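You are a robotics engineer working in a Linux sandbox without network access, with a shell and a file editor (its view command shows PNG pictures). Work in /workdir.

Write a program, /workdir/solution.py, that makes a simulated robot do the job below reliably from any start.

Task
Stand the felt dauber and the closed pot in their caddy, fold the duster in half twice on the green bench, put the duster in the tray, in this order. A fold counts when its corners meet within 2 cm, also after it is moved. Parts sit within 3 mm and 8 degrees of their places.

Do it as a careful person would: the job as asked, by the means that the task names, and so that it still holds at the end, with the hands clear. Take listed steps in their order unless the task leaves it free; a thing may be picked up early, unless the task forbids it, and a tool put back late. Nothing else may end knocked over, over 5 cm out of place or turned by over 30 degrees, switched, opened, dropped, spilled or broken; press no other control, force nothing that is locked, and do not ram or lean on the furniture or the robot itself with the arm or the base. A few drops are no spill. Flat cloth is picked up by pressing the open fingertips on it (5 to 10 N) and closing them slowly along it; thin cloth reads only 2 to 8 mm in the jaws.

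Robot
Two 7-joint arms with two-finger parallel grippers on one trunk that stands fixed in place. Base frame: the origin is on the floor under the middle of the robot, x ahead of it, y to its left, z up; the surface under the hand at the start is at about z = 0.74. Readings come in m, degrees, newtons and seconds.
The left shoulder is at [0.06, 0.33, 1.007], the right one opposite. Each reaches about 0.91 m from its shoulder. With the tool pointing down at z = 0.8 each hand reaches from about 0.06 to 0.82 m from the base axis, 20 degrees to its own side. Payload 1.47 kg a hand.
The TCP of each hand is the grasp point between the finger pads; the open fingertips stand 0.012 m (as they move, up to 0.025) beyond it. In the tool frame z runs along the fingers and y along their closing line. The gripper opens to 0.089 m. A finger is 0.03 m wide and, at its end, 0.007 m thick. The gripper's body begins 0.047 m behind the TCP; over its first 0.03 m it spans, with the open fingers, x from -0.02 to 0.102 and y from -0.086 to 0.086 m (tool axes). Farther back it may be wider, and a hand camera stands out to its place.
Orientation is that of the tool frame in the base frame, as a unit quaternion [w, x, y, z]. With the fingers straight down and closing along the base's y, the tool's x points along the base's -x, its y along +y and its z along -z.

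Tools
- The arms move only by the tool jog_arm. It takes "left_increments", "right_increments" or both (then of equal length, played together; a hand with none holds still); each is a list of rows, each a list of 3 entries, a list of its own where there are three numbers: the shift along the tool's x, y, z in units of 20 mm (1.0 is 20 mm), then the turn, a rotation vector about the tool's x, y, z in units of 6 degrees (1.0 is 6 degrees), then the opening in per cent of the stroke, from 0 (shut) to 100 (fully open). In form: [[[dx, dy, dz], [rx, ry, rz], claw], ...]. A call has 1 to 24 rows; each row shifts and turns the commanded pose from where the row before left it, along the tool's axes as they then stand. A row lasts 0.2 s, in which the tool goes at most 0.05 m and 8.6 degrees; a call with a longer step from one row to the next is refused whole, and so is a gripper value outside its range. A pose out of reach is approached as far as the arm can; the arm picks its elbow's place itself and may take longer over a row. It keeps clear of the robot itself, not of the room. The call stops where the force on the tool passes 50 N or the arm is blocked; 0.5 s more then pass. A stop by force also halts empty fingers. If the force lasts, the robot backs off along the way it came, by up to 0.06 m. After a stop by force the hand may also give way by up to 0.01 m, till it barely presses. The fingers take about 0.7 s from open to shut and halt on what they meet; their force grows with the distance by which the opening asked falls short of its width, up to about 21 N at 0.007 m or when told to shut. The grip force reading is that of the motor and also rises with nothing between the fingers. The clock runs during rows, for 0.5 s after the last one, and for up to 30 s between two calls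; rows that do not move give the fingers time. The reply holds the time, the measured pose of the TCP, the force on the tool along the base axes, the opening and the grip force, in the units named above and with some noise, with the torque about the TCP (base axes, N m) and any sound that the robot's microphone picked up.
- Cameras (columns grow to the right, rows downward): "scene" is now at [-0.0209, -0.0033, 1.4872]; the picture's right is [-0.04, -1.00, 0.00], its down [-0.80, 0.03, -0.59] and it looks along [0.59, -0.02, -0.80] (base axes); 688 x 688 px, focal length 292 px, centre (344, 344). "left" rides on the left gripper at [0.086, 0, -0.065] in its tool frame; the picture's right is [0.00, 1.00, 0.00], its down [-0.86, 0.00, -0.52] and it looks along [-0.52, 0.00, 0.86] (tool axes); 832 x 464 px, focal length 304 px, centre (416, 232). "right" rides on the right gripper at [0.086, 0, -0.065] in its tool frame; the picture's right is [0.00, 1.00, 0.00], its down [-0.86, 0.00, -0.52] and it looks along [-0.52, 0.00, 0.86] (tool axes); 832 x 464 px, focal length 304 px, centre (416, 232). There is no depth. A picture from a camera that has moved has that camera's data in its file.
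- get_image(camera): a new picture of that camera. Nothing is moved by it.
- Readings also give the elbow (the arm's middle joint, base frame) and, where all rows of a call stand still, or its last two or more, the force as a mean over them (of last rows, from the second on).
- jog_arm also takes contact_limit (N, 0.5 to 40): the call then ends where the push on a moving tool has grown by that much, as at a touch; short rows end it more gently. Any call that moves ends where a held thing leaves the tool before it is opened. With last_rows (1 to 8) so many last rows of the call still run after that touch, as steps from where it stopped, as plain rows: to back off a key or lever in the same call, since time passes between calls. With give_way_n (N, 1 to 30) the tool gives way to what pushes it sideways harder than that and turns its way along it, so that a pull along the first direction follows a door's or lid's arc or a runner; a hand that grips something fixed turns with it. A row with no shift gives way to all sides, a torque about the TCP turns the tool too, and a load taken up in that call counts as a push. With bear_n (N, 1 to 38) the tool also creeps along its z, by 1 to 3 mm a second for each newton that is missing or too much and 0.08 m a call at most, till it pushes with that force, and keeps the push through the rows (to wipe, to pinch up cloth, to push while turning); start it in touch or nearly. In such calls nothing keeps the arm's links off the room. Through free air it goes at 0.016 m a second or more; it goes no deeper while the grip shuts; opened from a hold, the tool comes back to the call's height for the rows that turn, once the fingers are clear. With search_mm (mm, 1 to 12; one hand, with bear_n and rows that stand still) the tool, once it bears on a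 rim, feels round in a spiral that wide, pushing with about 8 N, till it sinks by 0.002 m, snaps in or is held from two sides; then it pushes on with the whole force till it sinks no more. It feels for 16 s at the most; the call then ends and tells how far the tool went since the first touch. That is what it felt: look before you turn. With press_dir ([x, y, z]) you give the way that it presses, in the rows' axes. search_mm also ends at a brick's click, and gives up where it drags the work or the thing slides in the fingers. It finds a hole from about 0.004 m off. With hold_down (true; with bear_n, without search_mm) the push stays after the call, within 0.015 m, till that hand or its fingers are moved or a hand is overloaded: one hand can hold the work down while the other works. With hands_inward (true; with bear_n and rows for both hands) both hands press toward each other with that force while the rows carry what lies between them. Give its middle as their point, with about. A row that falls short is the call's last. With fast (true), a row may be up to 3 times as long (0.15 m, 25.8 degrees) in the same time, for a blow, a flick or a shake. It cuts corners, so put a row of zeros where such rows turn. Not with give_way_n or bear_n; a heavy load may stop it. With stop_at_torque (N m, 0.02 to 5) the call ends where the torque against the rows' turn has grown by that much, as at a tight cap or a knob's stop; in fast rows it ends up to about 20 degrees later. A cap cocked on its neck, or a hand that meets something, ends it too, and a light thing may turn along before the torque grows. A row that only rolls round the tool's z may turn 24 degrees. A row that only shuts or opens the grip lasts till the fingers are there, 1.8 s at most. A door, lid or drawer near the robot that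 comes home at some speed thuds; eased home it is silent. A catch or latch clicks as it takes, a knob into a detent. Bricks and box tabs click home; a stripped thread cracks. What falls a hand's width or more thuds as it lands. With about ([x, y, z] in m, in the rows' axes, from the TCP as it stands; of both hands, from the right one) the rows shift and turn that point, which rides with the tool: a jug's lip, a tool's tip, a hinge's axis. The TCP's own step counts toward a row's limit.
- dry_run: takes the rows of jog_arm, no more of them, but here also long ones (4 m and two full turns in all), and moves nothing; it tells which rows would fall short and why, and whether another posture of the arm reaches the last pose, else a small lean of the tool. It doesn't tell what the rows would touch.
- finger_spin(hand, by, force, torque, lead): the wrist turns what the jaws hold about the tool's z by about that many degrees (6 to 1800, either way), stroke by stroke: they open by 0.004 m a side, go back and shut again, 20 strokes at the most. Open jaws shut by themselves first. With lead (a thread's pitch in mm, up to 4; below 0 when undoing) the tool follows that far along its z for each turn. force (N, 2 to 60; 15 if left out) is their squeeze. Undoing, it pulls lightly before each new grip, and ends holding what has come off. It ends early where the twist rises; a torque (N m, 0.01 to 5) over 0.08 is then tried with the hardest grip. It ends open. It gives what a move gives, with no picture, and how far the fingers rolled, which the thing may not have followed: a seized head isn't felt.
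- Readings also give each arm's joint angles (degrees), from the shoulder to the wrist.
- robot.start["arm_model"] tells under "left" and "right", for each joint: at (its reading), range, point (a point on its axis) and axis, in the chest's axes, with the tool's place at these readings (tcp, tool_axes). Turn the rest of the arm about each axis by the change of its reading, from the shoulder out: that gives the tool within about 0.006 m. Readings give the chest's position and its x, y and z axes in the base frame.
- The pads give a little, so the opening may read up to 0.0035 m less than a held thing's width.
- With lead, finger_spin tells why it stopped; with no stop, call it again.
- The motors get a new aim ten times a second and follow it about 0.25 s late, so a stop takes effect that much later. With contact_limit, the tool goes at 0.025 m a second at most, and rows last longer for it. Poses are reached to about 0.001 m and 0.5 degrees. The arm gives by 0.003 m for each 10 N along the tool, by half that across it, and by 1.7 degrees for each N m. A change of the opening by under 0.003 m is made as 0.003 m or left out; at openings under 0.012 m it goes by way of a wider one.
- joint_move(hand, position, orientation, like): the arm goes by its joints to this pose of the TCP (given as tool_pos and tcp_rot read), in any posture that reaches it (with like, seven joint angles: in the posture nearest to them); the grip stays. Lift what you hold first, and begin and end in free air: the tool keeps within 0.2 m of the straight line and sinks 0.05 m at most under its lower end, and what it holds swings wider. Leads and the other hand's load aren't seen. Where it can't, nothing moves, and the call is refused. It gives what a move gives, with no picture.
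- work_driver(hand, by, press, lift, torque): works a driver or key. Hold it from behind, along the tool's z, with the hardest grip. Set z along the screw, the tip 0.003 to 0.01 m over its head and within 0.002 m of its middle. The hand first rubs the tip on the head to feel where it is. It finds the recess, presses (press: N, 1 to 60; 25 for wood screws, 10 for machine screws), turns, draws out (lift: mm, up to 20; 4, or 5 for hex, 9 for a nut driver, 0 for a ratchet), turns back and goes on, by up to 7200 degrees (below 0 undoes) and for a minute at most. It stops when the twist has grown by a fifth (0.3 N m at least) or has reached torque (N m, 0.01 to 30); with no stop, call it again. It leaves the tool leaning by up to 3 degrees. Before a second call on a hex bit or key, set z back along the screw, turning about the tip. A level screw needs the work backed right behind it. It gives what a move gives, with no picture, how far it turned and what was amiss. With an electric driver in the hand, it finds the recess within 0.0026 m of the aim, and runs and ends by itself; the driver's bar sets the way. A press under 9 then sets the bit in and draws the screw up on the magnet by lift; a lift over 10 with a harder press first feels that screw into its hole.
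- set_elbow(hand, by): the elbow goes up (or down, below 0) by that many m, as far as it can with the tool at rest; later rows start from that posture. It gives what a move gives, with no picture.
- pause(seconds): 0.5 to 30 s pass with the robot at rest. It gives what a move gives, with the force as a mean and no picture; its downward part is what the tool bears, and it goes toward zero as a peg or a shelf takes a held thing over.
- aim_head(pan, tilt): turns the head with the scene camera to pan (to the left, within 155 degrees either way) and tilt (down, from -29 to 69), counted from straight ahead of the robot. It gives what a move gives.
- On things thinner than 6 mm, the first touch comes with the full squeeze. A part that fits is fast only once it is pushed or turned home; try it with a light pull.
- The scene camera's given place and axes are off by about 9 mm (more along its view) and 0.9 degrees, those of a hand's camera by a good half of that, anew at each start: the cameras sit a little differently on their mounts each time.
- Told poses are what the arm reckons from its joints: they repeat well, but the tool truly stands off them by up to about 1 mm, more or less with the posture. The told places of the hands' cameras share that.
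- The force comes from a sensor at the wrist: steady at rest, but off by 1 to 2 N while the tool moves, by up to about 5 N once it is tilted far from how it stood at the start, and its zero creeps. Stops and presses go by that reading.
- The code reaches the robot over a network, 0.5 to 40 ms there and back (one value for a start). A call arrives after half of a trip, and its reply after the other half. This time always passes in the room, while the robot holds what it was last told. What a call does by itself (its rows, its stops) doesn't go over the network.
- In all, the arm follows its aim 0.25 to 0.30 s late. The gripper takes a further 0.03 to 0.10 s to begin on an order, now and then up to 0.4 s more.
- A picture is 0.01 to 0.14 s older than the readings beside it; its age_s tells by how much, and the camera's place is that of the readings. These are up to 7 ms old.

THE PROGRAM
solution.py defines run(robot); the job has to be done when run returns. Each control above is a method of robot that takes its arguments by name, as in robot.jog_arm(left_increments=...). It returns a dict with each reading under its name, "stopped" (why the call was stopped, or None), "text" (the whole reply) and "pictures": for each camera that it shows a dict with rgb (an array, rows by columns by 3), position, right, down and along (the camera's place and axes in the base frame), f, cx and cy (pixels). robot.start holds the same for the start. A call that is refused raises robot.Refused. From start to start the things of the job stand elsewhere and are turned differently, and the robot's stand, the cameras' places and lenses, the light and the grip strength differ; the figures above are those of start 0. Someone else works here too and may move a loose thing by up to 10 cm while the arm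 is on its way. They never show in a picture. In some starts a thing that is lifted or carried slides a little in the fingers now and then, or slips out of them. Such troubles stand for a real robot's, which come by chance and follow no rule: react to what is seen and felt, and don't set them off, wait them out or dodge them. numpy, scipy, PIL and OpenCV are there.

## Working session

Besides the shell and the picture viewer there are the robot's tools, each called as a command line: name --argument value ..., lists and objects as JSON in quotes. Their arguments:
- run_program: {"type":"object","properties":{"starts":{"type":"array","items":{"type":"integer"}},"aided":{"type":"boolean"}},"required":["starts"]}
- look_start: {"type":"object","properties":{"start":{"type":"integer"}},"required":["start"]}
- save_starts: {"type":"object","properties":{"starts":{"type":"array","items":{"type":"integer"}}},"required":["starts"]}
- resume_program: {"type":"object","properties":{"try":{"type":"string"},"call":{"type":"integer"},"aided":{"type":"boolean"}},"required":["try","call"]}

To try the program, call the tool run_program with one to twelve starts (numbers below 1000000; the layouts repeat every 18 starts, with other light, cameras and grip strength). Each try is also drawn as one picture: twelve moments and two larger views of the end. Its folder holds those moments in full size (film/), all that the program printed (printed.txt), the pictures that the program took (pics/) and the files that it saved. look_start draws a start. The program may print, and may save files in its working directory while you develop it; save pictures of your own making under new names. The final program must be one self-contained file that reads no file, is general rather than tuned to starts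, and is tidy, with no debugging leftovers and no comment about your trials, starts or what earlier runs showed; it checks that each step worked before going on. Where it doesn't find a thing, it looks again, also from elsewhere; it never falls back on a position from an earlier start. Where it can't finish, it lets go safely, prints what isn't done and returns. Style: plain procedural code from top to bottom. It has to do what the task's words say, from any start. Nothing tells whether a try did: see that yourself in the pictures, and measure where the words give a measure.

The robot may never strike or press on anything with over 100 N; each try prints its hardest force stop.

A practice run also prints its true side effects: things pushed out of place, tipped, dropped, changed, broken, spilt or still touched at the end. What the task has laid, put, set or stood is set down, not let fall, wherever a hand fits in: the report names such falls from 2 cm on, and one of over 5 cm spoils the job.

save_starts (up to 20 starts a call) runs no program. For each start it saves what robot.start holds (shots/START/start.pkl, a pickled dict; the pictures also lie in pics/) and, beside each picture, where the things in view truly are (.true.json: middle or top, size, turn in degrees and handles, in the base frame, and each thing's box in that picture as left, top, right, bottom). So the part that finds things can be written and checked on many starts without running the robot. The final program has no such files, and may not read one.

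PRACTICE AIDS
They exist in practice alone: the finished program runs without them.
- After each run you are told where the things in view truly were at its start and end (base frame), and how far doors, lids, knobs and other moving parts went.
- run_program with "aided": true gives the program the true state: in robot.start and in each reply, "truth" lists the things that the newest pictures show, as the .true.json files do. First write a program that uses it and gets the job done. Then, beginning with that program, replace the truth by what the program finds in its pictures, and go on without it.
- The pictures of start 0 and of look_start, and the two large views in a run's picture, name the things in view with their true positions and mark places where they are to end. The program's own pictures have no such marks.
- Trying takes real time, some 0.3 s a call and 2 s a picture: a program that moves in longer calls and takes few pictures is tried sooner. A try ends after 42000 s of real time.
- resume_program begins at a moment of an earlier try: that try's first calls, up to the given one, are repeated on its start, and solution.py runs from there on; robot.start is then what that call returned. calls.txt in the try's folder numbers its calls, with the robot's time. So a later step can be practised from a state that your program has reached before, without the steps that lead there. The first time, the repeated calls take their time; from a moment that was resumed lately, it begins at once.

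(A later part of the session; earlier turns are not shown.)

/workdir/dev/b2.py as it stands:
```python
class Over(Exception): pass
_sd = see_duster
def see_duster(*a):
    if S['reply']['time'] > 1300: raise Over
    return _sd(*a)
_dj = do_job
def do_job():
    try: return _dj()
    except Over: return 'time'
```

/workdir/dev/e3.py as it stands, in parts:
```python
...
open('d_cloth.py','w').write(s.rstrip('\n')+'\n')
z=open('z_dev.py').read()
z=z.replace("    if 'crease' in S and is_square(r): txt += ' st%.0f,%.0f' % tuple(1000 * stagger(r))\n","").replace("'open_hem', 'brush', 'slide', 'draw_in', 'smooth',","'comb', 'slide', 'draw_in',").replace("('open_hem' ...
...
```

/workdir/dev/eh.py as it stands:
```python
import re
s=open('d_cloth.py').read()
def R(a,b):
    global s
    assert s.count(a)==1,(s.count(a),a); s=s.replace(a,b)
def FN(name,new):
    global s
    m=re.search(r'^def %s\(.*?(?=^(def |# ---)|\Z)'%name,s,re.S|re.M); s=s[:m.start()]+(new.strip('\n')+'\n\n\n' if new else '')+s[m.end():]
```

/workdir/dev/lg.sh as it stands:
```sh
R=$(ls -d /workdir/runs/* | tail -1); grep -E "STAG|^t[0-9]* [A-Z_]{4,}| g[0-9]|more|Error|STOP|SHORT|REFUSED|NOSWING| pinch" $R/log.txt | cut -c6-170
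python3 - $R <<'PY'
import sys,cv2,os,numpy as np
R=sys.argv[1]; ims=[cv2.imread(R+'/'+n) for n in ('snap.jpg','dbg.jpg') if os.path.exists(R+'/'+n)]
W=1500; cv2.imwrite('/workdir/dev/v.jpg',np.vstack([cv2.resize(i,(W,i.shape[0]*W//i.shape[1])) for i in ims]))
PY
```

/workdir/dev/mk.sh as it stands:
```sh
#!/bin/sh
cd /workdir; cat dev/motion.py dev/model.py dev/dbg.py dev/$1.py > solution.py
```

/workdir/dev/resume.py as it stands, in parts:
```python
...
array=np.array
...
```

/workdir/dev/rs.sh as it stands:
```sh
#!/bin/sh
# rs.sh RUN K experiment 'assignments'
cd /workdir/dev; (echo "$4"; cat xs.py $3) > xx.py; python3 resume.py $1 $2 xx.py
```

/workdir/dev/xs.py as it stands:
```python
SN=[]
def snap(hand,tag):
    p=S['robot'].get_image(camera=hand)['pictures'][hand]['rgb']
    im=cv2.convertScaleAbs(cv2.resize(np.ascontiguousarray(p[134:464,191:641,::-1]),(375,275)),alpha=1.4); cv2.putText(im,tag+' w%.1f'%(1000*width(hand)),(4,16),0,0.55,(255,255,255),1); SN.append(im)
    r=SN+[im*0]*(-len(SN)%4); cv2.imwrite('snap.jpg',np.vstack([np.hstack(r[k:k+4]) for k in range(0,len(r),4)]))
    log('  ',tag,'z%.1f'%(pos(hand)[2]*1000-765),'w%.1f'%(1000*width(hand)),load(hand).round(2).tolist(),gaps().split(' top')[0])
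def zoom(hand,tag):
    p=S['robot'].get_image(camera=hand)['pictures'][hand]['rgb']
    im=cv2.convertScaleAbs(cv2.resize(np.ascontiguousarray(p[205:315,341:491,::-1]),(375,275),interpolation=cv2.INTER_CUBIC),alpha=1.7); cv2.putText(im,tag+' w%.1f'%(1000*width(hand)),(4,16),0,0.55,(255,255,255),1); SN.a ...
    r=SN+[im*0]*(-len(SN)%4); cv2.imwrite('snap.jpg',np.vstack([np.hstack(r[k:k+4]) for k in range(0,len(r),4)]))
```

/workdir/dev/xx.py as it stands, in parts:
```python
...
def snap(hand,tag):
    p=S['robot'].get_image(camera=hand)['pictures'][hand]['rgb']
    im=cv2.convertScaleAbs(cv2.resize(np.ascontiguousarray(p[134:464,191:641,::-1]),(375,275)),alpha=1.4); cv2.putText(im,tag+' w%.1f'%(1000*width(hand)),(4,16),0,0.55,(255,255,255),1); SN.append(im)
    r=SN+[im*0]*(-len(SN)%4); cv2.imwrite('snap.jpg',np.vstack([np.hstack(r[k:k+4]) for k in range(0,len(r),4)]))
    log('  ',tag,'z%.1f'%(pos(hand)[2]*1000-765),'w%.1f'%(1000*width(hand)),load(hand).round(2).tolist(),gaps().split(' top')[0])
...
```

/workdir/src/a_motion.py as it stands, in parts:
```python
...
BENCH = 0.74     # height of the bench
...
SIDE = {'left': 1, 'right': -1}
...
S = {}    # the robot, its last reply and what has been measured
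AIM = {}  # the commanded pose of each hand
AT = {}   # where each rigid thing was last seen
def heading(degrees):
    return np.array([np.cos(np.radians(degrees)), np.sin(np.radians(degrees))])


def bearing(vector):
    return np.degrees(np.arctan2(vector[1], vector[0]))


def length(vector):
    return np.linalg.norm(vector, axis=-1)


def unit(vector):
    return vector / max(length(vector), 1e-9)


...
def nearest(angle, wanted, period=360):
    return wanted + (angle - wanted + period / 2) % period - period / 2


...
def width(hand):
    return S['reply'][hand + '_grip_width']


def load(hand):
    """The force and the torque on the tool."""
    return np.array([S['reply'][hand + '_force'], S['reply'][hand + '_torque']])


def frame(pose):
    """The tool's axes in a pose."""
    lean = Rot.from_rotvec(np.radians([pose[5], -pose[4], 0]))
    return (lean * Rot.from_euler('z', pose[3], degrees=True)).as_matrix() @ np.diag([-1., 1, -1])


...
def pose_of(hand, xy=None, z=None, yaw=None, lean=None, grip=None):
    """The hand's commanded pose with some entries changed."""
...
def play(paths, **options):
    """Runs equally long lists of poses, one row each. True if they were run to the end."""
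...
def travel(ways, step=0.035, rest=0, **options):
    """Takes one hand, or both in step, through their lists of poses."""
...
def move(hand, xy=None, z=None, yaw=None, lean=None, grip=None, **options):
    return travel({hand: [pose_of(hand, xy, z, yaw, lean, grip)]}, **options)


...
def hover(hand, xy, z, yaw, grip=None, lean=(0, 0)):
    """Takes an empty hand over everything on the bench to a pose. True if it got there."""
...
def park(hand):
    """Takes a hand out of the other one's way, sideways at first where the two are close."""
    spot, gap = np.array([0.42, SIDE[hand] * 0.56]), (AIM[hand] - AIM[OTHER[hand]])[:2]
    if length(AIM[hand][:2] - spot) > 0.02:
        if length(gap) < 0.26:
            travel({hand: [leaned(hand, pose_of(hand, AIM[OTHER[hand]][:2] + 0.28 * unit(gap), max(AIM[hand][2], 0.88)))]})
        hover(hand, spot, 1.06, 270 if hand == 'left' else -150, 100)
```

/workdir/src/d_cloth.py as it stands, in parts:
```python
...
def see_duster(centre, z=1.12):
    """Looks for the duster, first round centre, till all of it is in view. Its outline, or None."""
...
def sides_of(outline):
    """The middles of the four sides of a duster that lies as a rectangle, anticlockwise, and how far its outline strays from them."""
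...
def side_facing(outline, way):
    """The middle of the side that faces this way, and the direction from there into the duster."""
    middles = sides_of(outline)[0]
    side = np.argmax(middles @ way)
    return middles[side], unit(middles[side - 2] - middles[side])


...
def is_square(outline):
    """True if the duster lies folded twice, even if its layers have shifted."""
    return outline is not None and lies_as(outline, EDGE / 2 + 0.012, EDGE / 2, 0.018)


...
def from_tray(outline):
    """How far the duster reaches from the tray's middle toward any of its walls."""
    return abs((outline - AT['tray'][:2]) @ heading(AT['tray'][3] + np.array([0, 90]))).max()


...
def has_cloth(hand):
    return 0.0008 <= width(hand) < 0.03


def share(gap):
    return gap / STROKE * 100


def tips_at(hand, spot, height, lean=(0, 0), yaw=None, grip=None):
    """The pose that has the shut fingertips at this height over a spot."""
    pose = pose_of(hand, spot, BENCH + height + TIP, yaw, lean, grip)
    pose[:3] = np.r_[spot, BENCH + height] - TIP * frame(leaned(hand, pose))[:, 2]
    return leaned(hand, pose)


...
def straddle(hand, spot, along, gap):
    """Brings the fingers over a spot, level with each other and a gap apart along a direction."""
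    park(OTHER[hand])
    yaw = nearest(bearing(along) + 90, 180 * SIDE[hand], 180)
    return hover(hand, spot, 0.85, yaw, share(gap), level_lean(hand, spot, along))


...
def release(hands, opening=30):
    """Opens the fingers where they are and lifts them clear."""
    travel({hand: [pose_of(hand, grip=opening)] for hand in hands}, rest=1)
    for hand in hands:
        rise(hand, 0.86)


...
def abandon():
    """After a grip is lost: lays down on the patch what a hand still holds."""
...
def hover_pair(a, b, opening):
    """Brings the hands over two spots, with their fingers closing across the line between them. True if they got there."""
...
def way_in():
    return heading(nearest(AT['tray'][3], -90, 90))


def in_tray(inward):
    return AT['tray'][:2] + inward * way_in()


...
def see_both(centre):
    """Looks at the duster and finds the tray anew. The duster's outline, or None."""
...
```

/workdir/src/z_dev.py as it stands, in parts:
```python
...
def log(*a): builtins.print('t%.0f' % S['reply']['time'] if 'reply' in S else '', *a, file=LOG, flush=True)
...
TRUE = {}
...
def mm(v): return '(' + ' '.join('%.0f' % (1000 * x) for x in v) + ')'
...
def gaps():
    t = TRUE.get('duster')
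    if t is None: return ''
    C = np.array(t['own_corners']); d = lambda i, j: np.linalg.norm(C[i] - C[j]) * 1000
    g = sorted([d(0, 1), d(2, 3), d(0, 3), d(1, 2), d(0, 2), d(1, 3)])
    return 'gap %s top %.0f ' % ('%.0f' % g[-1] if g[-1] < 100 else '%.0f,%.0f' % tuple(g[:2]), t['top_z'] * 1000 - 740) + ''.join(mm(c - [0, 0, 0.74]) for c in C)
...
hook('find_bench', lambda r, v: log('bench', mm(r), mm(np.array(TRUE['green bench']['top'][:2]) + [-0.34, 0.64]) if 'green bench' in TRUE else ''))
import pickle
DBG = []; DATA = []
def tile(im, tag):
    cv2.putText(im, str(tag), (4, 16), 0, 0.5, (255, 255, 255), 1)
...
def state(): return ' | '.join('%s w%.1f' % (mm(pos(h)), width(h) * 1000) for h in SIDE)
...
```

resume_program --try "137_start171" --call 461 --aided true

```text
start 171: the program ran to its end; ended at 995 s after 43 calls; force stops 0; side effects: none; picture: runs/145_start171/film.png
truly, at the start (base frame, m): caddy middle [0.55, -0.15, 0.748], turned -90.0 degrees; turned pot middle [0.454, -0.072, 0.759], turned 52.0 degrees; turned lid middle [0.629, 0.04, 0.756], turned -150.0 degrees; felt dauber middle [0.463, -0.211, 0.767], turned 125.0 degrees; duster middle [0.57, 0.16, 0.759], its own corners [[0.598, 0.207, 0.743], [0.664, 0.144, 0.766], [0.479, 0.098, 0.741], [0.52, 0.248, 0.743]], 28% lying open; green bench top [0.74, -0.27, 0.74], turned 180.0 degrees; tray top [0.726, -0.149, 0.745], turned -101.0 degrees; maple pillar middle [0.512, -0.323, 0.822], turned -90.0 degrees; red candle middle [0.458, -0.323, 0.78], turned -90.0 degrees; maple pillar middle [0.512, -0.371, 0.822], turned -90.0 degrees; red candle middle [0.458, -0.371, 0.78], turned -90.0 degrees; maple pillar middle [0.512, -0.419, 0.822], turned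 -90.0 degrees; red candle middle [0.458, -0.419, 0.78], turned -90.0 degrees; pillar rack middle [0.485, -0.395, 0.752], turned -90.0 degrees; maple pillar middle [0.512, -0.467, 0.822], turned -90.0 degrees; red candle middle [0.458, -0.467, 0.78], turned -90.0 degrees
truly, at the end (base frame, m): caddy middle [0.551, -0.15, 0.748], turned -90.0 degrees; turned pot middle [0.552, -0.122, 0.763], turned 51.0 degrees; turned lid middle [0.552, -0.122, 0.79], turned -149.0 degrees; felt dauber middle [0.552, -0.193, 0.771], turned 125.0 degrees; duster middle [0.504, 0.12, 0.744], its own corners [[0.555, 0.213, 0.744], [0.578, 0.19, 0.741], [0.58, 0.186, 0.741], [0.578, 0.188, 0.743]], 26% lying open; green bench top [0.74, -0.27, 0.74], turned 180.0 degrees; tray top [0.726, -0.149, 0.745], turned -101.0 degrees; fan shaft middle [0.458, -0.734, 0.825], turned -90.0 degrees; maple pillar middle [0.512, -0.467, 0.822], turned -90.0 degrees; turned tree middle [0.458, -0.546, 0.783], turned -90.0 degrees; turned tree middle [0.458, -0.593, 0.783], turned -90.0 degrees; turned tree middle [0.458, -0.64, 0.783], turned -90.0 degrees; maple pillar middle [0.512, -0.419, 0.822], turned -90.0 degrees; red candle middle [0.458, -0.467, 0.78], turned -90.0 degrees; turned tree middle [0.458, -0.687, 0.783], turned -90.0 degrees; red candle middle [0.458, -0.419, 0.78], turned -90.0 degrees
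truly, parts that move: postal carton right bottom flap turns from 90 (shut) to 0 (open) degrees: -0 at the start, -0 to -0 on the way, -0 at the end; postal carton back bottom flap turns from 90 (shut) to 0 (open) degrees: 0 at the start, 0 to 0 on the way, 0 at the end; postal carton right wall turns from 90 (shut) to 0 (open) degrees: 2 at the start, 2 to 2 on the way, 2 at the end; postal carton back wall turns from 90 (shut) to 0 (open) degrees: 178 at the start, 178 to 178 on the way, 178 at the end; postal carton back top flap turns from 90 (shut) to 0 (open) degrees: 0 at the start, 0 to 0 on the way, 0 at the end; postal carton front bottom flap turns from 90 (shut) to 0 (open) degrees: 0 at the start, 0 to 0 on the way, 0 at the end
```

```bash
cd /workdir/dev; sh lg.sh; cp v.jpg v1.jpg; sh rs.sh 137_start160 6 x55.py "V=dict(opening=68,rows=10,sq=4,far=0.026)"; sh rs.sh 137_start155 5 x55.py "V=dict(opening=68,rows=10,sq=4,far=0.026)"
```

```text
 g1 gathered outer 28 23 inner 30 35 (14 9)(10 9)(25 7)(13 3) w 3.1 12.7
 g2 0.008 (14 9)(12 9)(18 6)(6 3) w 3.1 3.1
 g2 0.04 (18 9)(16 9)(15 1)(3 1) w 3.1 3.1
 g2 0.1 (16 6)(14 6)(17 1)(4 1) w 3.1 3.1
 g2 0.165 (10 35)(11 35)(16 35)(-7 5) w 3.1 3.1
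  STOP jog_arm stopped in row 1 (right hand): the held thing left the tool; the commanded pose is now the measured one
  STOP jog_arm stopped in row 1 (right hand): the held thing left the tool; the commanded pose is now the measured one
  STOP jog_arm stopped in row 1 (right hand): the held thing left the tool; the commanded pose is now the measured one
 g3 gap 36 (6 -4)(8 -8)(4 -7)(-18 18)
 g4 gap 37 (5 -4)(7 -8)(5 -6)(-18 19)
['208 378.1 s get_image\n']
['186 342.4 s get_image\n']
```

```bash
cd /workdir/dev; ls /workdir/runs | tail -2
```

```text
144_start161
145_start171
```

View /workdir/dev/v1.jpg

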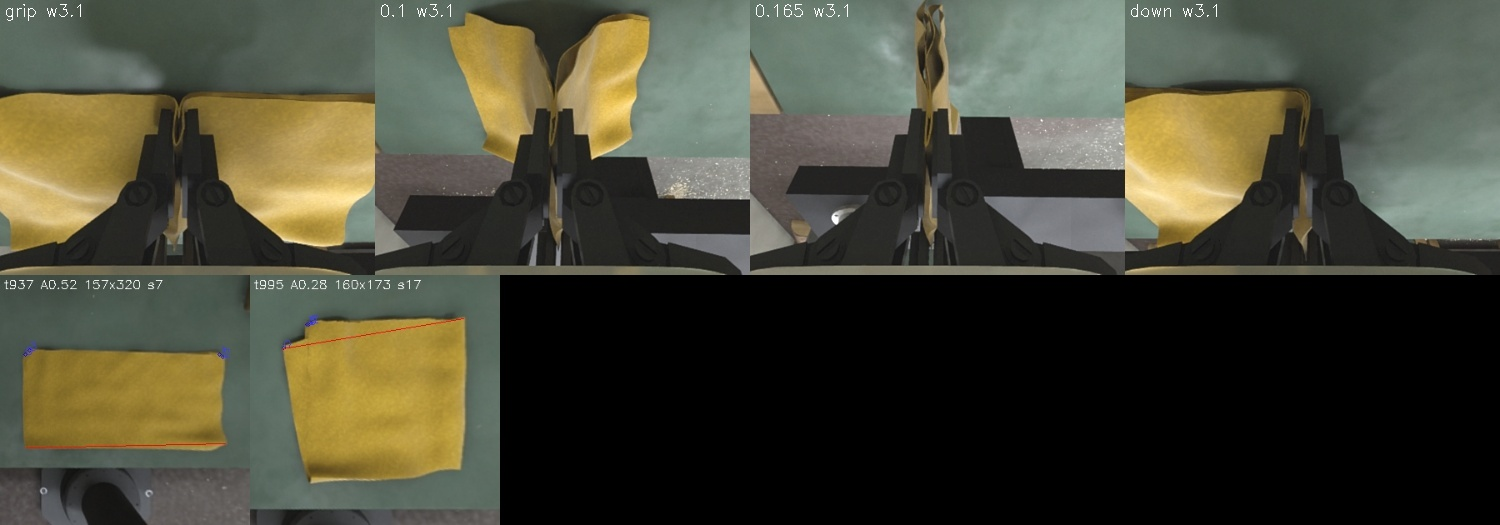

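```bash
cd /workdir/src; cat ../dev/eh.py - > e.py <<'E'
FN('pinch','''
def pinch(hands, force=8, rest=0):
    """Presses the open fingertips on the cloth and closes them along it, again where they stay empty. True if each hand has it.

    With a rest of the opening left, layers are held so lightly that they can slide on each other.
    """
    start = {hand: pose_of(hand, z=BENCH + 0.055) for hand in hands}
    for _ in range(2):
        travel({hand: [pose_of(hand, z=BENCH + 0.055), start[hand]] for hand in hands})
        touch(hands)
        parts = np.r_[1, 1, 1, np.linspace(1, 0, 10 if rest else 8), 0, 0]
        play({hand: [pose_of(hand, grip=rest + (AIM[hand][6] - rest) * part) for part in parts] for hand in hands}, bear_n=force)
        hands = [hand for hand in hands if not has_cloth(hand)]
        if not hands:
            return True
        force = 10
    return False
''')
FN('touch','''
def touch(hands):
    """Lowers the fingertips till they touch."""
    travel({hand: [pose_of(hand, z=BENCH + 0.055)] for hand in hands}, rest=2)
    for hand in hands:
        move(hand, z=BENCH + 0.008, step=0.005, contact_limit=3)


def ease(ways, step):
    """Like travel, but goes on where lightly held cloth has only shifted in the fingers. True if the hands got through."""
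    for goals in zip(*ways.values()):
        for _ in range(8):
            if travel({hand: [goal] for hand, goal in zip(ways, goals)}, step):
                break
            if 'left the tool' not in (S['reply']['stopped'] or ''):
                return False
    return True
''')
R('''    line = min(lines, key=lambda ends: sum(map(strain, SIDE, ends)) - 6 * abs(unit(ends[0] - ends[1])[0]))
    if not (hover_pair(*line, 50) and pinch(SIDE)):
        return release(SIDE)
''','''    for line in sorted(lines, key=lambda ends: sum(map(strain, SIDE, ends)) - 6 * abs(unit(ends[0] - ends[1])[0])):
        if hover_pair(*line, 50):
            break
        park('right')
    else:
        return
    if not pinch(SIDE):
        return release(SIDE)
''')
FN('back_to_back','''
def back_to_back(steps, turn, span):
    """Moves hands that are close together, and lean apart, through steps of (middle, height, opening). True if they got through."""
    return ease({hand: [tips_at(hand, middle + side * span / 2 * heading(turn), height, -side * 8 * heading(turn), turn + 90 + 90 * side, grip)
                        for middle, height, grip in steps] for hand, side in SIDE.items()}, 0.02)
''')
FN('fold_strip','''
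def fold_strip(outline):
    """Lifts the strip along its short middle line, so that the halves hang together, and lays it down as a square."""
    middles = sides_of(outline)[0]
    near, far = sorted(middles[np.argmin(length(middles[:2] - middles[2:]))::2], key=lambda middle: middle[0])
    turn, span = bearing(far - near), length(far - near) - 0.046
    way = S['crease'] = heading(turn - 90)
    middle, end = (near + far) / 2 - 0.003 * heading(turn), np.array([max(near[0], 0.35) + 0.07, S['patch'][1] - 0.1])
    if not (hover('left', far - 0.1 * way, 0.87, turn + 180, 68) and hover('right', near + 0.15 * way, 0.87, turn, 68)
            and back_to_back([(middle, 0.06, 68)], turn, span) and pinch(SIDE, 8, 4)):
        return release(SIDE)
    up = [(middle, height, 4) for height in (0.008, 0.04, 0.165)]
    slope = [(end + s * way, height, 4) for s, height in ((-0.24, 0.16), (-0.235, 0.148), (-0.16, 0.12), (-0.06, 0.04), (-0.02, 0.012), (0, 0.007))]
    away = [(end + s * way, height, grip) for s, height, grip in ((0, 0.007, 16), (0.004, 0.014, 24), (0.012, 0.024, 40), (0.012, 0.1, 40))]
    if not back_to_back(up + slope + away, turn, span):
        return abandon()
    move('right', AIM['right'][:2] + 0.2 * way, 0.98)
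''')
open('d_cloth.py','w').write(s)
E
python3 e.py; rm e.py; grep -n "load(" *.py | head; cd ../dev; cat > x56.py <<'E'
P=dict(depth=0.038,out=0.004,f3=5,sq=0,pin=1); P.update(V)
def cs(): return np.array(TRUE['duster']['own_corners'])*1000
def sq(): B=cs(); return gaps().split(' top')[0]+' '+''.join('(%d %d)'%tuple(np.round((B[i]-B.mean(0))[:2])) for i in S['order'])
def lift_in(outline):
    edge, inward = side_facing(outline, S['crease']); gap=P['depth']+P['out']; g=P['sq']
    pinned = edge + P['depth']*inward
    straddle('right', pinned - gap/2*inward, inward, gap); touch(['right']); at=pinned if P['pin'] else pinned-gap/2*inward
    play({'right': [pose_of('right', at - inward * w / 2*P['pin'], grip=max(share(w),g)) for w in np.r_[gap,gap,gap,np.linspace(gap, 0, 10), 0, 0]]}, bear_n=P['f3']); snap('right','in'); log(' g5',state())
    yaw = AIM['right'][3] + nearest(bearing(way_in()) - bearing(-inward), 0); e=P.get('e',0.008)
    up = [tips_at('right', at + s * inward, height, grip=g) for s, height in ((0.03, 0.05), (0.09, 0.13), (0.1, 0.23))]
    over, *down = [tips_at('right', in_tray(s-e*(height<0.1)), height-e*(height>0.1), yaw=yaw, grip=g) for s, height in ((-0.15, 0.23), (-0.15, 0.165), (-0.1, 0.155), (-0.045, 0.13), (0, 0.09), (0.035, 0.05), (0.058, 0.02), (0.064, 0.012))]
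    ease({'right': up + [over]}, 0.02); snap('right','hang'); log(' g6 z',np.round(cs()[S['order'],2]-740).tolist(),state()); ease({'right': down}, 0.015); snap('right','down'); S['crease'] = way_in()
    release(['right'], 20)
def experiment():
    o=see_duster(S['patch']); A=cs(); L=sorted(np.argsort(A[:,1])[2:],key=lambda i:A[i,2]); R=sorted(np.argsort(A[:,1])[:2],key=lambda i:A[i,2]); S['order']=[R[1],R[0],L[0],L[1]]
    fold_strip(o); o=see_duster(S['patch']+[-0.06,-0.04],0.97); log(' g4',sq())
    if is_square(o): lift_in(o); o=see_both(AT['tray'][:2]); log(' g9',sq(),'from %.0f'%(1000*from_tray(o)),mm([(o.mean(0)-AT['tray'][:2])@way_in()]))
E
sh rs.sh 137_start161 9 x56.py "V=dict(depth=0.05,out=0.0,pin=0,sq=7,f3=7)"
```

```text
a_motion.py:56:def load(hand):
['273 499.6 s get_image\n']
```

resume_program --try "137_start161" --call 273 --aided true

```text
start 161: the program ran to its end; ended at 600 s after 63 calls; force stops 0; side effects: none; picture: runs/146_start161/film.png
truly, at the start (base frame, m): caddy middle [0.446, -0.238, 0.748], turned -93.0 degrees; turned pot middle [0.414, -0.117, 0.759], turned -85.0 degrees; turned lid middle [0.338, -0.058, 0.756], turned 94.0 degrees; felt dauber middle [0.444, -0.362, 0.767], turned -46.0 degrees; duster middle [0.421, 0.124, 0.755], its own corners [[0.469, 0.142, 0.741], [0.524, 0.085, 0.765], [0.32, 0.093, 0.742], [0.384, 0.208, 0.741]], 28% lying open; green bench top [0.64, -0.37, 0.74], turned 180.0 degrees; tray top [0.646, -0.225, 0.745], turned -66.0 degrees; maple pillar middle [0.412, -0.423, 0.822], turned -90.0 degrees; maple pillar middle [0.412, -0.471, 0.822], turned -90.0 degrees; red candle middle [0.358, -0.423, 0.78], turned -90.0 degrees; red candle middle [0.358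, -0.471, 0.78], turned -90.0 degrees; maple pillar middle [0.412, -0.519, 0.822], turned -90.0 degrees; tray middle [0.646, -0.225, 0.755], turned -66.0 degrees; pillar rack middle [0.385, -0.495, 0.752], turned -90.0 degrees; red candle middle [0.358, -0.519, 0.78], turned -90.0 degrees; maple pillar middle [0.412, -0.567, 0.822], turned -90.0 degrees
truly, at the end (base frame, m): caddy middle [0.446, -0.238, 0.748], turned -93.0 degrees; turned pot middle [0.448, -0.21, 0.763], turned -85.0 degrees; turned lid middle [0.449, -0.211, 0.79], turned 88.0 degrees; felt dauber middle [0.444, -0.281, 0.771], turned -49.0 degrees; duster middle [0.65, -0.228, 0.75], its own corners [[0.709, -0.131, 0.746], [0.698, -0.135, 0.747], [0.683, -0.144, 0.752], [0.68, -0.138, 0.755]], 27% lying open; green bench top [0.64, -0.37, 0.74], turned 180.0 degrees; tray top [0.646, -0.225, 0.745], turned -66.0 degrees; tray middle [0.646, -0.225, 0.755], turned -66.0 degrees; postal carton back bottom flap middle [0.391, 0.6, 0.751], turned to 0.0 degrees (shut 90.0, open 0.0); postal carton right bottom flap middle [0.395, 0.57, 0.744], turned to -0.0 degrees (shut 90.0, open 0.0); postal carton back wall middle [0.48, 0.6, 0.751], turned to 178.0 degrees (shut 90.0, open 0.0); postal carton right wall middle [0.48, 0.57, 0.744], turned to 2.0 degrees (shut 90.0, open 0.0); postal carton back top flap middle [0.569, 0.6, 0.751], turned to 0.0 degrees (shut 90.0, open 0.0); red tape gun middle [0.504, 0.4, 0.769], turned 0.0 degrees; maple pillar middle [0.412, -0.423, 0.822], turned -90.0 degrees; vane wheel middle [0.578, -0.48, 0.763], turned -90.0 degrees
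truly, parts that move: postal carton right bottom flap turns from 90 (shut) to 0 (open) degrees: -0 at the start, -0 to -0 on the way, -0 at the end; postal carton right wall turns from 90 (shut) to 0 (open) degrees: 2 at the start, 2 to 2 on the way, 2 at the end; postal carton back bottom flap turns from 90 (shut) to 0 (open) degrees: 0 at the start, 0 to 0 on the way, 0 at the end; postal carton back wall turns from 90 (shut) to 0 (open) degrees: 178 at the start, 178 to 178 on the way, 178 at the end; postal carton back top flap turns from 90 (shut) to 0 (open) degrees: 0 at the start, 0 to 0 on the way, 0 at the end; postal carton front bottom flap turns from 90 (shut) to 0 (open) degrees: 0 at the start, 0 to 0 on the way, 0 at the end; postal carton left bottom flap turns from 90 (shut) to 0 (open) degrees: 0 at the start, 0 to 0 on the way, 0 at the end; postal carton left wall turns from 90 (shut) to 0 (open) degrees: 2 at the start, 2 to 2 on the way, 2 at the end
```

```bash
cd /workdir/dev; sh lg.sh
```

```text
 pinch True [7.5, 4.4]
FOLD_STRIP  
 g4 gap 19 (4 0)(-5 -9)(-1 1)(2 9)
 g5 (420 560 1060) w88.8 | (425 -4 768) w11.2
 g6 z [88.0, 93.0, 95.0, 89.0] (420 560 1060) w88.8 | (586 -89 983) w5.6
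 g9 gap 31 (16 6)(6 2)(-10 -7)(-12 -1) from 94 (6)
```

View /workdir/dev/v.jpg

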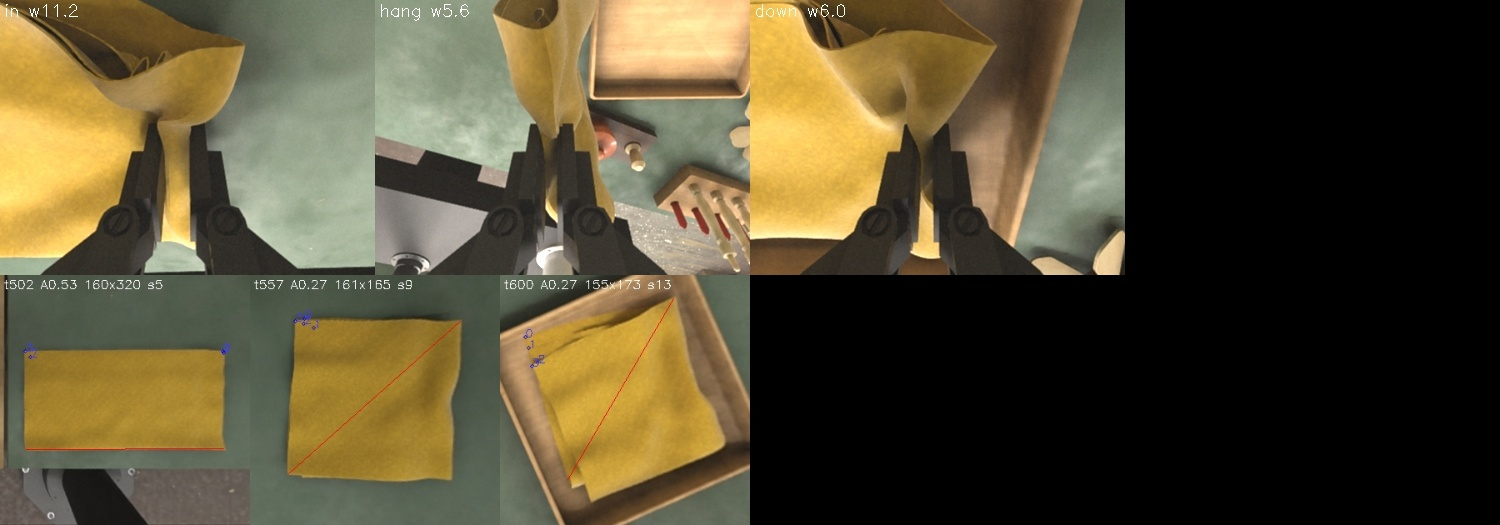

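```bash
cd /workdir/src; cat ../dev/eh.py - > e.py <<'E'
R('''    spot = edge + 0.016 * inward
    if not (straddle('right', spot, inward, 0.036) and pinch(['right'], 4)):
        return release(['right'])
''','''    for deep in (0.017, 0.022, 0.028):
        spot = edge + deep * inward
        if straddle('right', spot, inward, 2 * deep + 0.004) and pinch(['right'], 4):
            move('right', z=AIM['right'][2] + 0.008, rest=3)
            if width('right') > 0.0025:
                break
        release(['right'], 20)
    else:
        return
''')
open('d_cloth.py','w').write(s)
E
python3 e.py; rm e.py; python3 - <<'E'
s=open('a_motion.py').read()
a=s.index('def load(hand)'); b=s.index('def frame(')
open('a_motion.py','w').write(s[:a]+s[b:])
z=open('z_dev.py').read()
z=z.replace("import pickle\n","import pickle\ndef load(hand): return np.array([S['reply'][hand + '_force'], S['reply'][hand + '_torque']])\n",1)
open('z_dev.py','w').write(z)
E
cat ../dev/b2.py; sh mk.sh ../dev/b2.py; cp -r /workdir/src /workdir/src_bak10
```

```text
_sd = see_duster
def see_duster(*a):
    if S['reply']['time'] > 1300: raise Over
    return _sd(*a)
_dj = do_job
def do_job():
    try: return _dj()
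    except Over: return 'time'
```

run_program --starts '[172,173,174,175,176,177,178,179,180,181,182,183]' --aided true

```text
start 172: the program ran to its end; ended at 1340 s after 701 calls; force stops 0; side effects: none; picture: runs/147_start172/film.png
truly, at the start (base frame, m): caddy middle [0.469, -0.256, 0.748], turned -92.0 degrees; turned pot middle [0.392, -0.113, 0.759], turned -137.0 degrees; turned lid middle [0.342, -0.277, 0.756], turned -88.0 degrees; felt dauber middle [0.331, -0.351, 0.767], turned -37.0 degrees; duster middle [0.56, 0.101, 0.76], its own corners [[0.599, 0.137, 0.745], [0.66, 0.079, 0.76], [0.456, 0.049, 0.741], [0.549, 0.181, 0.743]], 28% lying open; green bench top [0.64, -0.37, 0.74], turned 180.0 degrees; tray top [0.647, -0.24, 0.745], turned -88.0 degrees; maple pillar middle [0.412, -0.423, 0.822], turned -90.0 degrees; maple pillar middle [0.412, -0.471, 0.822], turned -90.0 degrees; maple pillar middle [0.412, -0.519, 0.822], turned -90.0 degrees; red candle middle [0.358, -0.423, 0.78], turned -90.0 degrees; maple pillar middle [0.412, -0.567, 0.822], turned -90.0 degrees; red candle middle [0.358, -0.471, 0.78], turned -90.0 degrees; red candle middle [0.358, -0.519, 0.78], turned -90.0 degrees; pillar rack middle [0.385, -0.495, 0.752], turned -90.0 degrees; red candle middle [0.358, -0.567, 0.78], turned -90.0 degrees
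truly, at the end (base frame, m): caddy middle [0.47, -0.256, 0.748], turned -92.0 degrees; turned pot middle [0.471, -0.227, 0.763], turned -136.0 degrees; turned lid middle [0.472, -0.227, 0.79], turned -87.0 degrees; felt dauber middle [0.469, -0.298, 0.771], turned -37.0 degrees; duster middle [0.393, 0.047, 0.753], its own corners [[0.511, 0.005, 0.741], [0.493, 0.056, 0.754], [0.477, 0.09, 0.741], [0.376, 0.122, 0.755]], 20% lying open; green bench top [0.64, -0.37, 0.74], turned 180.0 degrees; tray top [0.647, -0.24, 0.745], turned -88.0 degrees; maple pillar middle [0.412, -0.567, 0.822], turned -90.0 degrees; maple pillar middle [0.412, -0.519, 0.822], turned -90.0 degrees; maple pillar middle [0.412, -0.471, 0.822], turned -90.0 degrees; maple pillar middle [0.412, -0.423, 0.822], turned -90.0 degrees; red candle middle [0.358, -0.567, 0.78], turned -90.0 degrees; red candle middle [0.358, -0.519, 0.78], turned -90.0 degrees; turned tree middle [0.358, -0.646, 0.783], turned -90.0 degrees; red candle middle [0.358, -0.471, 0.78], turned -90.0 degrees; postal carton back bottom flap middle [0.391, 0.6, 0.751], turned to 0.0 degrees (shut 90.0, open 0.0)
truly, parts that move: postal carton back bottom flap turns from 90 (shut) to 0 (open) degrees: 0 at the start, 0 to 0 on the way, 0 at the end; postal carton right bottom flap turns from 90 (shut) to 0 (open) degrees: -0 at the start, -0 to -0 on the way, -0 at the end; postal carton back wall turns from 90 (shut) to 0 (open) degrees: 178 at the start, 178 to 178 on the way, 178 at the end; postal carton right wall turns from 90 (shut) to 0 (open) degrees: 2 at the start, 2 to 2 on the way, 2 at the end; postal carton back top flap turns from 90 (shut) to 0 (open) degrees: 0 at the start, 0 to 0 on the way, 0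 at the end; postal carton front bottom flap turns from 90 (shut) to 0 (open) degrees: 0 at the start, 0 to 0 on the way, 0 at the end; postal carton left bottom flap turns from 90 (shut) to 0 (open) degrees: 0 at the start, 0 to 0 on the way, 0 at the end; postal carton left wall turns from 90 (shut) to 0 (open) degrees: 2 at the start, 2 to 2 on the way, 2 at the end
Not done: time.

start 173: the program ran to its end; ended at 1317 s after 624 calls; force stops 0; side effects: none; picture: runs/147_start173/film.png
truly, at the start (base frame, m): caddy middle [0.335, -0.141, 0.748], turned -95.0 degrees; turned pot middle [0.237, -0.301, 0.759], turned 61.0 degrees; turned lid middle [0.231, -0.189, 0.756], turned -128.0 degrees; felt dauber middle [0.345, -0.034, 0.767], turned 106.0 degrees; duster middle [0.373, 0.157, 0.758], its own corners [[0.406, 0.203, 0.741], [0.467, 0.12, 0.763], [0.27, 0.104, 0.741], [0.341, 0.233, 0.741]], 27% lying open; green bench top [0.54, -0.32, 0.74], turned 180.0 degrees; tray top [0.54, -0.164, 0.745], turned -68.0 degrees; maple pillar middle [0.312, -0.373, 0.822], turned -90.0 degrees; maple pillar middle [0.312, -0.421, 0.822], turned -90.0 degrees; maple pillar middle [0.312, -0.469, 0.822], turned -90.0 degrees; vane wheel middle [0.478, -0.43, 0.763], turned -90.0 degrees; red candle middle [0.258, -0.373, 0.78], turned -90.0 degrees; maple pillar middle [0.312, -0.517, 0.822], turned -90.0 degrees; tray middle [0.54, -0.164, 0.755], turned -68.0 degrees; pillar rack middle [0.285, -0.445, 0.752], turned -90.0 degrees; pyramid base middle [0.445, -0.64, 0.755], turned -90.0 degrees
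truly, at the end (base frame, m): caddy middle [0.335, -0.142, 0.748], turned -95.0 degrees; turned pot middle [0.339, -0.114, 0.763], turned 56.0 degrees; turned lid middle [0.339, -0.114, 0.79], turned -135.0 degrees; felt dauber middle [0.331, -0.184, 0.771], turned 103.0 degrees; duster middle [0.604, 0.146, 0.742], its own corners [[0.461, 0.308, 0.745], [0.48, 0.029, 0.758], [0.746, -0.022, 0.741], [0.762, 0.28, 0.741]], 95% lying open; green bench top [0.54, -0.32, 0.74], turned 180.0 degrees; tray top [0.538, -0.164, 0.745], turned -67.0 degrees; maple pillar middle [0.312, -0.517, 0.822], turned -90.0 degrees; maple pillar middle [0.312, -0.469, 0.822], turned -90.0 degrees; maple pillar middle [0.312, -0.421, 0.822], turned -90.0 degrees; red tape gun middle [0.404, 0.45, 0.769], turned 0.0 degrees; pyramid base middle [0.445, -0.64, 0.755], turned -90.0 degrees; postal carton right wall middle [0.38, 0.62, 0.744], turned to 2.0 degrees (shut 90.0, open 0.0); postal carton back wall middle [0.38, 0.65, 0.751], turned to 178.0 degrees (shut 90.0, open 0.0); maple pillar middle [0.312, -0.373, 0.822], turned -90.0 degrees; postal carton back top flap middle [0.469, 0.65, 0.751], turned to 0.0 degrees (shut 90.0, open 0.0)
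truly, parts that move: postal carton right wall turns from 90 (shut) to 0 (open) degrees: 2 at the start, 2 to 2 on the way, 2 at the end; postal carton back wall turns from 90 (shut) to 0 (open) degrees: 178 at the start, 178 to 178 on the way, 178 at the end; postal carton back top flap turns from 90 (shut) to 0 (open) degrees: 0 at the start, 0 to 0 on the way, 0 at the end; postal carton right bottom flap turns from 90 (shut) to 0 (open) degrees: -0 at the start, -0 to -0 on the way, -0 at the end; postal carton back bottom flap turns from 90 (shut) to 0 (open) degrees: 0 at the start, 0 to 0 on the way, 0 at the end; postal carton left wall turns from 90 (shut) to 0 (open) degrees: 2 at the start, 2 to 2 on the way, 2 at the end; postal carton left top flap turns from 90 (shut) to 0 (open) degrees: 0 at the start, 0 to 0 on the way, 0 at the end; postal carton front bottom flap turns from 90 (shut) to 0 (open) degrees: 0 at the start, 0 to 0 on the way, 0 at the end
Not done: time.

start 174: the program ran to its end; ended at 1354 s after 675 calls; force stops 0; side effects: none; picture: runs/147_start174/film.png
truly, at the start (base frame, m): caddy middle [0.362, -0.191, 0.748], turned -90.0 degrees; turned pot middle [0.374, -0.062, 0.759], turned 154.0 degrees; turned lid middle [0.27, -0.208, 0.756], turned 119.0 degrees; felt dauber middle [0.294, -0.285, 0.767], turned 69.0 degrees; duster middle [0.426, 0.143, 0.76], its own corners [[0.452, 0.2, 0.741], [0.522, 0.138, 0.761], [0.326, 0.075, 0.741], [0.396, 0.222, 0.741]], 27% lying open; green bench top [0.54, -0.32, 0.74], turned 180.0 degrees; tray top [0.554, -0.215, 0.745], turned -93.0 degrees; maple pillar middle [0.312, -0.373, 0.822], turned -90.0 degrees; maple pillar middle [0.312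, -0.421, 0.822], turned -90.0 degrees; maple pillar middle [0.312, -0.469, 0.822], turned -90.0 degrees; red candle middle [0.258, -0.373, 0.78], turned -90.0 degrees; red candle middle [0.258, -0.421, 0.78], turned -90.0 degrees; maple pillar middle [0.312, -0.517, 0.822], turned -90.0 degrees; vane wheel middle [0.478, -0.43, 0.763], turned -90.0 degrees; red candle middle [0.258, -0.469, 0.78], turned -90.0 degrees; pillar rack middle [0.285, -0.445, 0.752], turned -90.0 degrees
truly, at the end (base frame, m): caddy middle [0.362, -0.19, 0.748], turned -90.0 degrees; turned pot middle [0.362, -0.162, 0.763], turned 154.0 degrees; turned lid middle [0.362, -0.162, 0.79], turned 120.0 degrees; felt dauber middle [0.361, -0.233, 0.771], turned 69.0 degrees; duster middle [0.51, 0.09, 0.743], its own corners [[0.645, 0.253, 0.741], [0.659, -0.056, 0.745], [0.409, -0.073, 0.741], [0.4, 0.22, 0.741]], 79% lying open; green bench top [0.54, -0.32, 0.74], turned 180.0 degrees; tray top [0.554, -0.215, 0.745], turned -93.0 degrees; maple pillar middle [0.312, -0.517, 0.822], turned -90.0 degrees; maple pillar middle [0.312, -0.469, 0.822], turned -90.0 degrees; maple pillar middle [0.312, -0.421, 0.822], turned -90.0 degrees; red tape gun middle [0.404, 0.45, 0.769], turned 0.0 degrees; pyramid base middle [0.445, -0.64, 0.755], turned -90.0 degrees; postal carton right wall middle [0.38, 0.62, 0.744], turned to 2.0 degrees (shut 90.0, open 0.0); postal carton back wall middle [0.38, 0.65, 0.751], turned to 178.0 degrees (shut 90.0, open 0.0); maple pillar middle [0.312, -0.373, 0.822], turned -90.0 degrees; postal carton back top flap middle [0.469, 0.65, 0.751], turned to 0.0 degrees (shut 90.0, open 0.0)
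truly, parts that move: postal carton right wall turns from 90 (shut) to 0 (open) degrees: 2 at the start, 2 to 2 on the way, 2 at the end; postal carton back wall turns from 90 (shut) to 0 (open) degrees: 178 at the start, 178 to 178 on the way, 178 at the end; postal carton back top flap turns from 90 (shut) to 0 (open) degrees: 0 at the start, 0 to 0 on the way, 0 at the end; postal carton right bottom flap turns from 90 (shut) to 0 (open) degrees: -0 at the start, -0 to -0 on the way, -0 at the end; postal carton back bottom flap turns from 90 (shut) to 0 (open) degrees: 0 at the start, 0 to 0 on the way, 0 at the end; postal carton left wall turns from 90 (shut) to 0 (open) degrees: 2 at the start, 2 to 2 on the way, 2 at the end; postal carton left top flap turns from 90 (shut) to 0 (open) degrees: 0 at the start, 0 to 0 on the way, 0 at the end
Not done: time.

start 175: the program ran to its end; ended at 1345 s after 687 calls; force stops 0; side effects: none; picture: runs/147_start175/film.png
truly, at the start (base frame, m): caddy middle [0.362, -0.253, 0.748], turned -96.0 degrees; turned pot middle [0.344, -0.102, 0.759], turned 115.0 degrees; turned lid middle [0.254, -0.158, 0.756], turned -43.0 degrees; felt dauber middle [0.276, -0.242, 0.767], turned -179.0 degrees; duster middle [0.339, 0.118, 0.756], its own corners [[0.386, 0.134, 0.741], [0.436, 0.073, 0.763], [0.235, 0.087, 0.741], [0.288, 0.209, 0.741]], 29% lying open; green bench top [0.54, -0.32, 0.74], turned -180.0 degrees; tray top [0.554, -0.174, 0.745], turned -108.0 degrees; maple pillar middle [0.312, -0.373, 0.822], turned -90.0 degrees; maple pillar middle [0.312, -0.421, 0.822], turned -90.0 degrees; maple pillar middle [0.312, -0.469, 0.822], turned -90.0 degrees; vane wheel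 middle [0.478, -0.43, 0.763], turned -90.0 degrees; maple pillar middle [0.312, -0.517, 0.822], turned -90.0 degrees; red candle middle [0.258, -0.373, 0.78], turned -90.0 degrees; pillar rack middle [0.285, -0.445, 0.752], turned -90.0 degrees; tray middle [0.554, -0.174, 0.755], turned -108.0 degrees; pyramid base middle [0.445, -0.64, 0.755], turned -90.0 degrees
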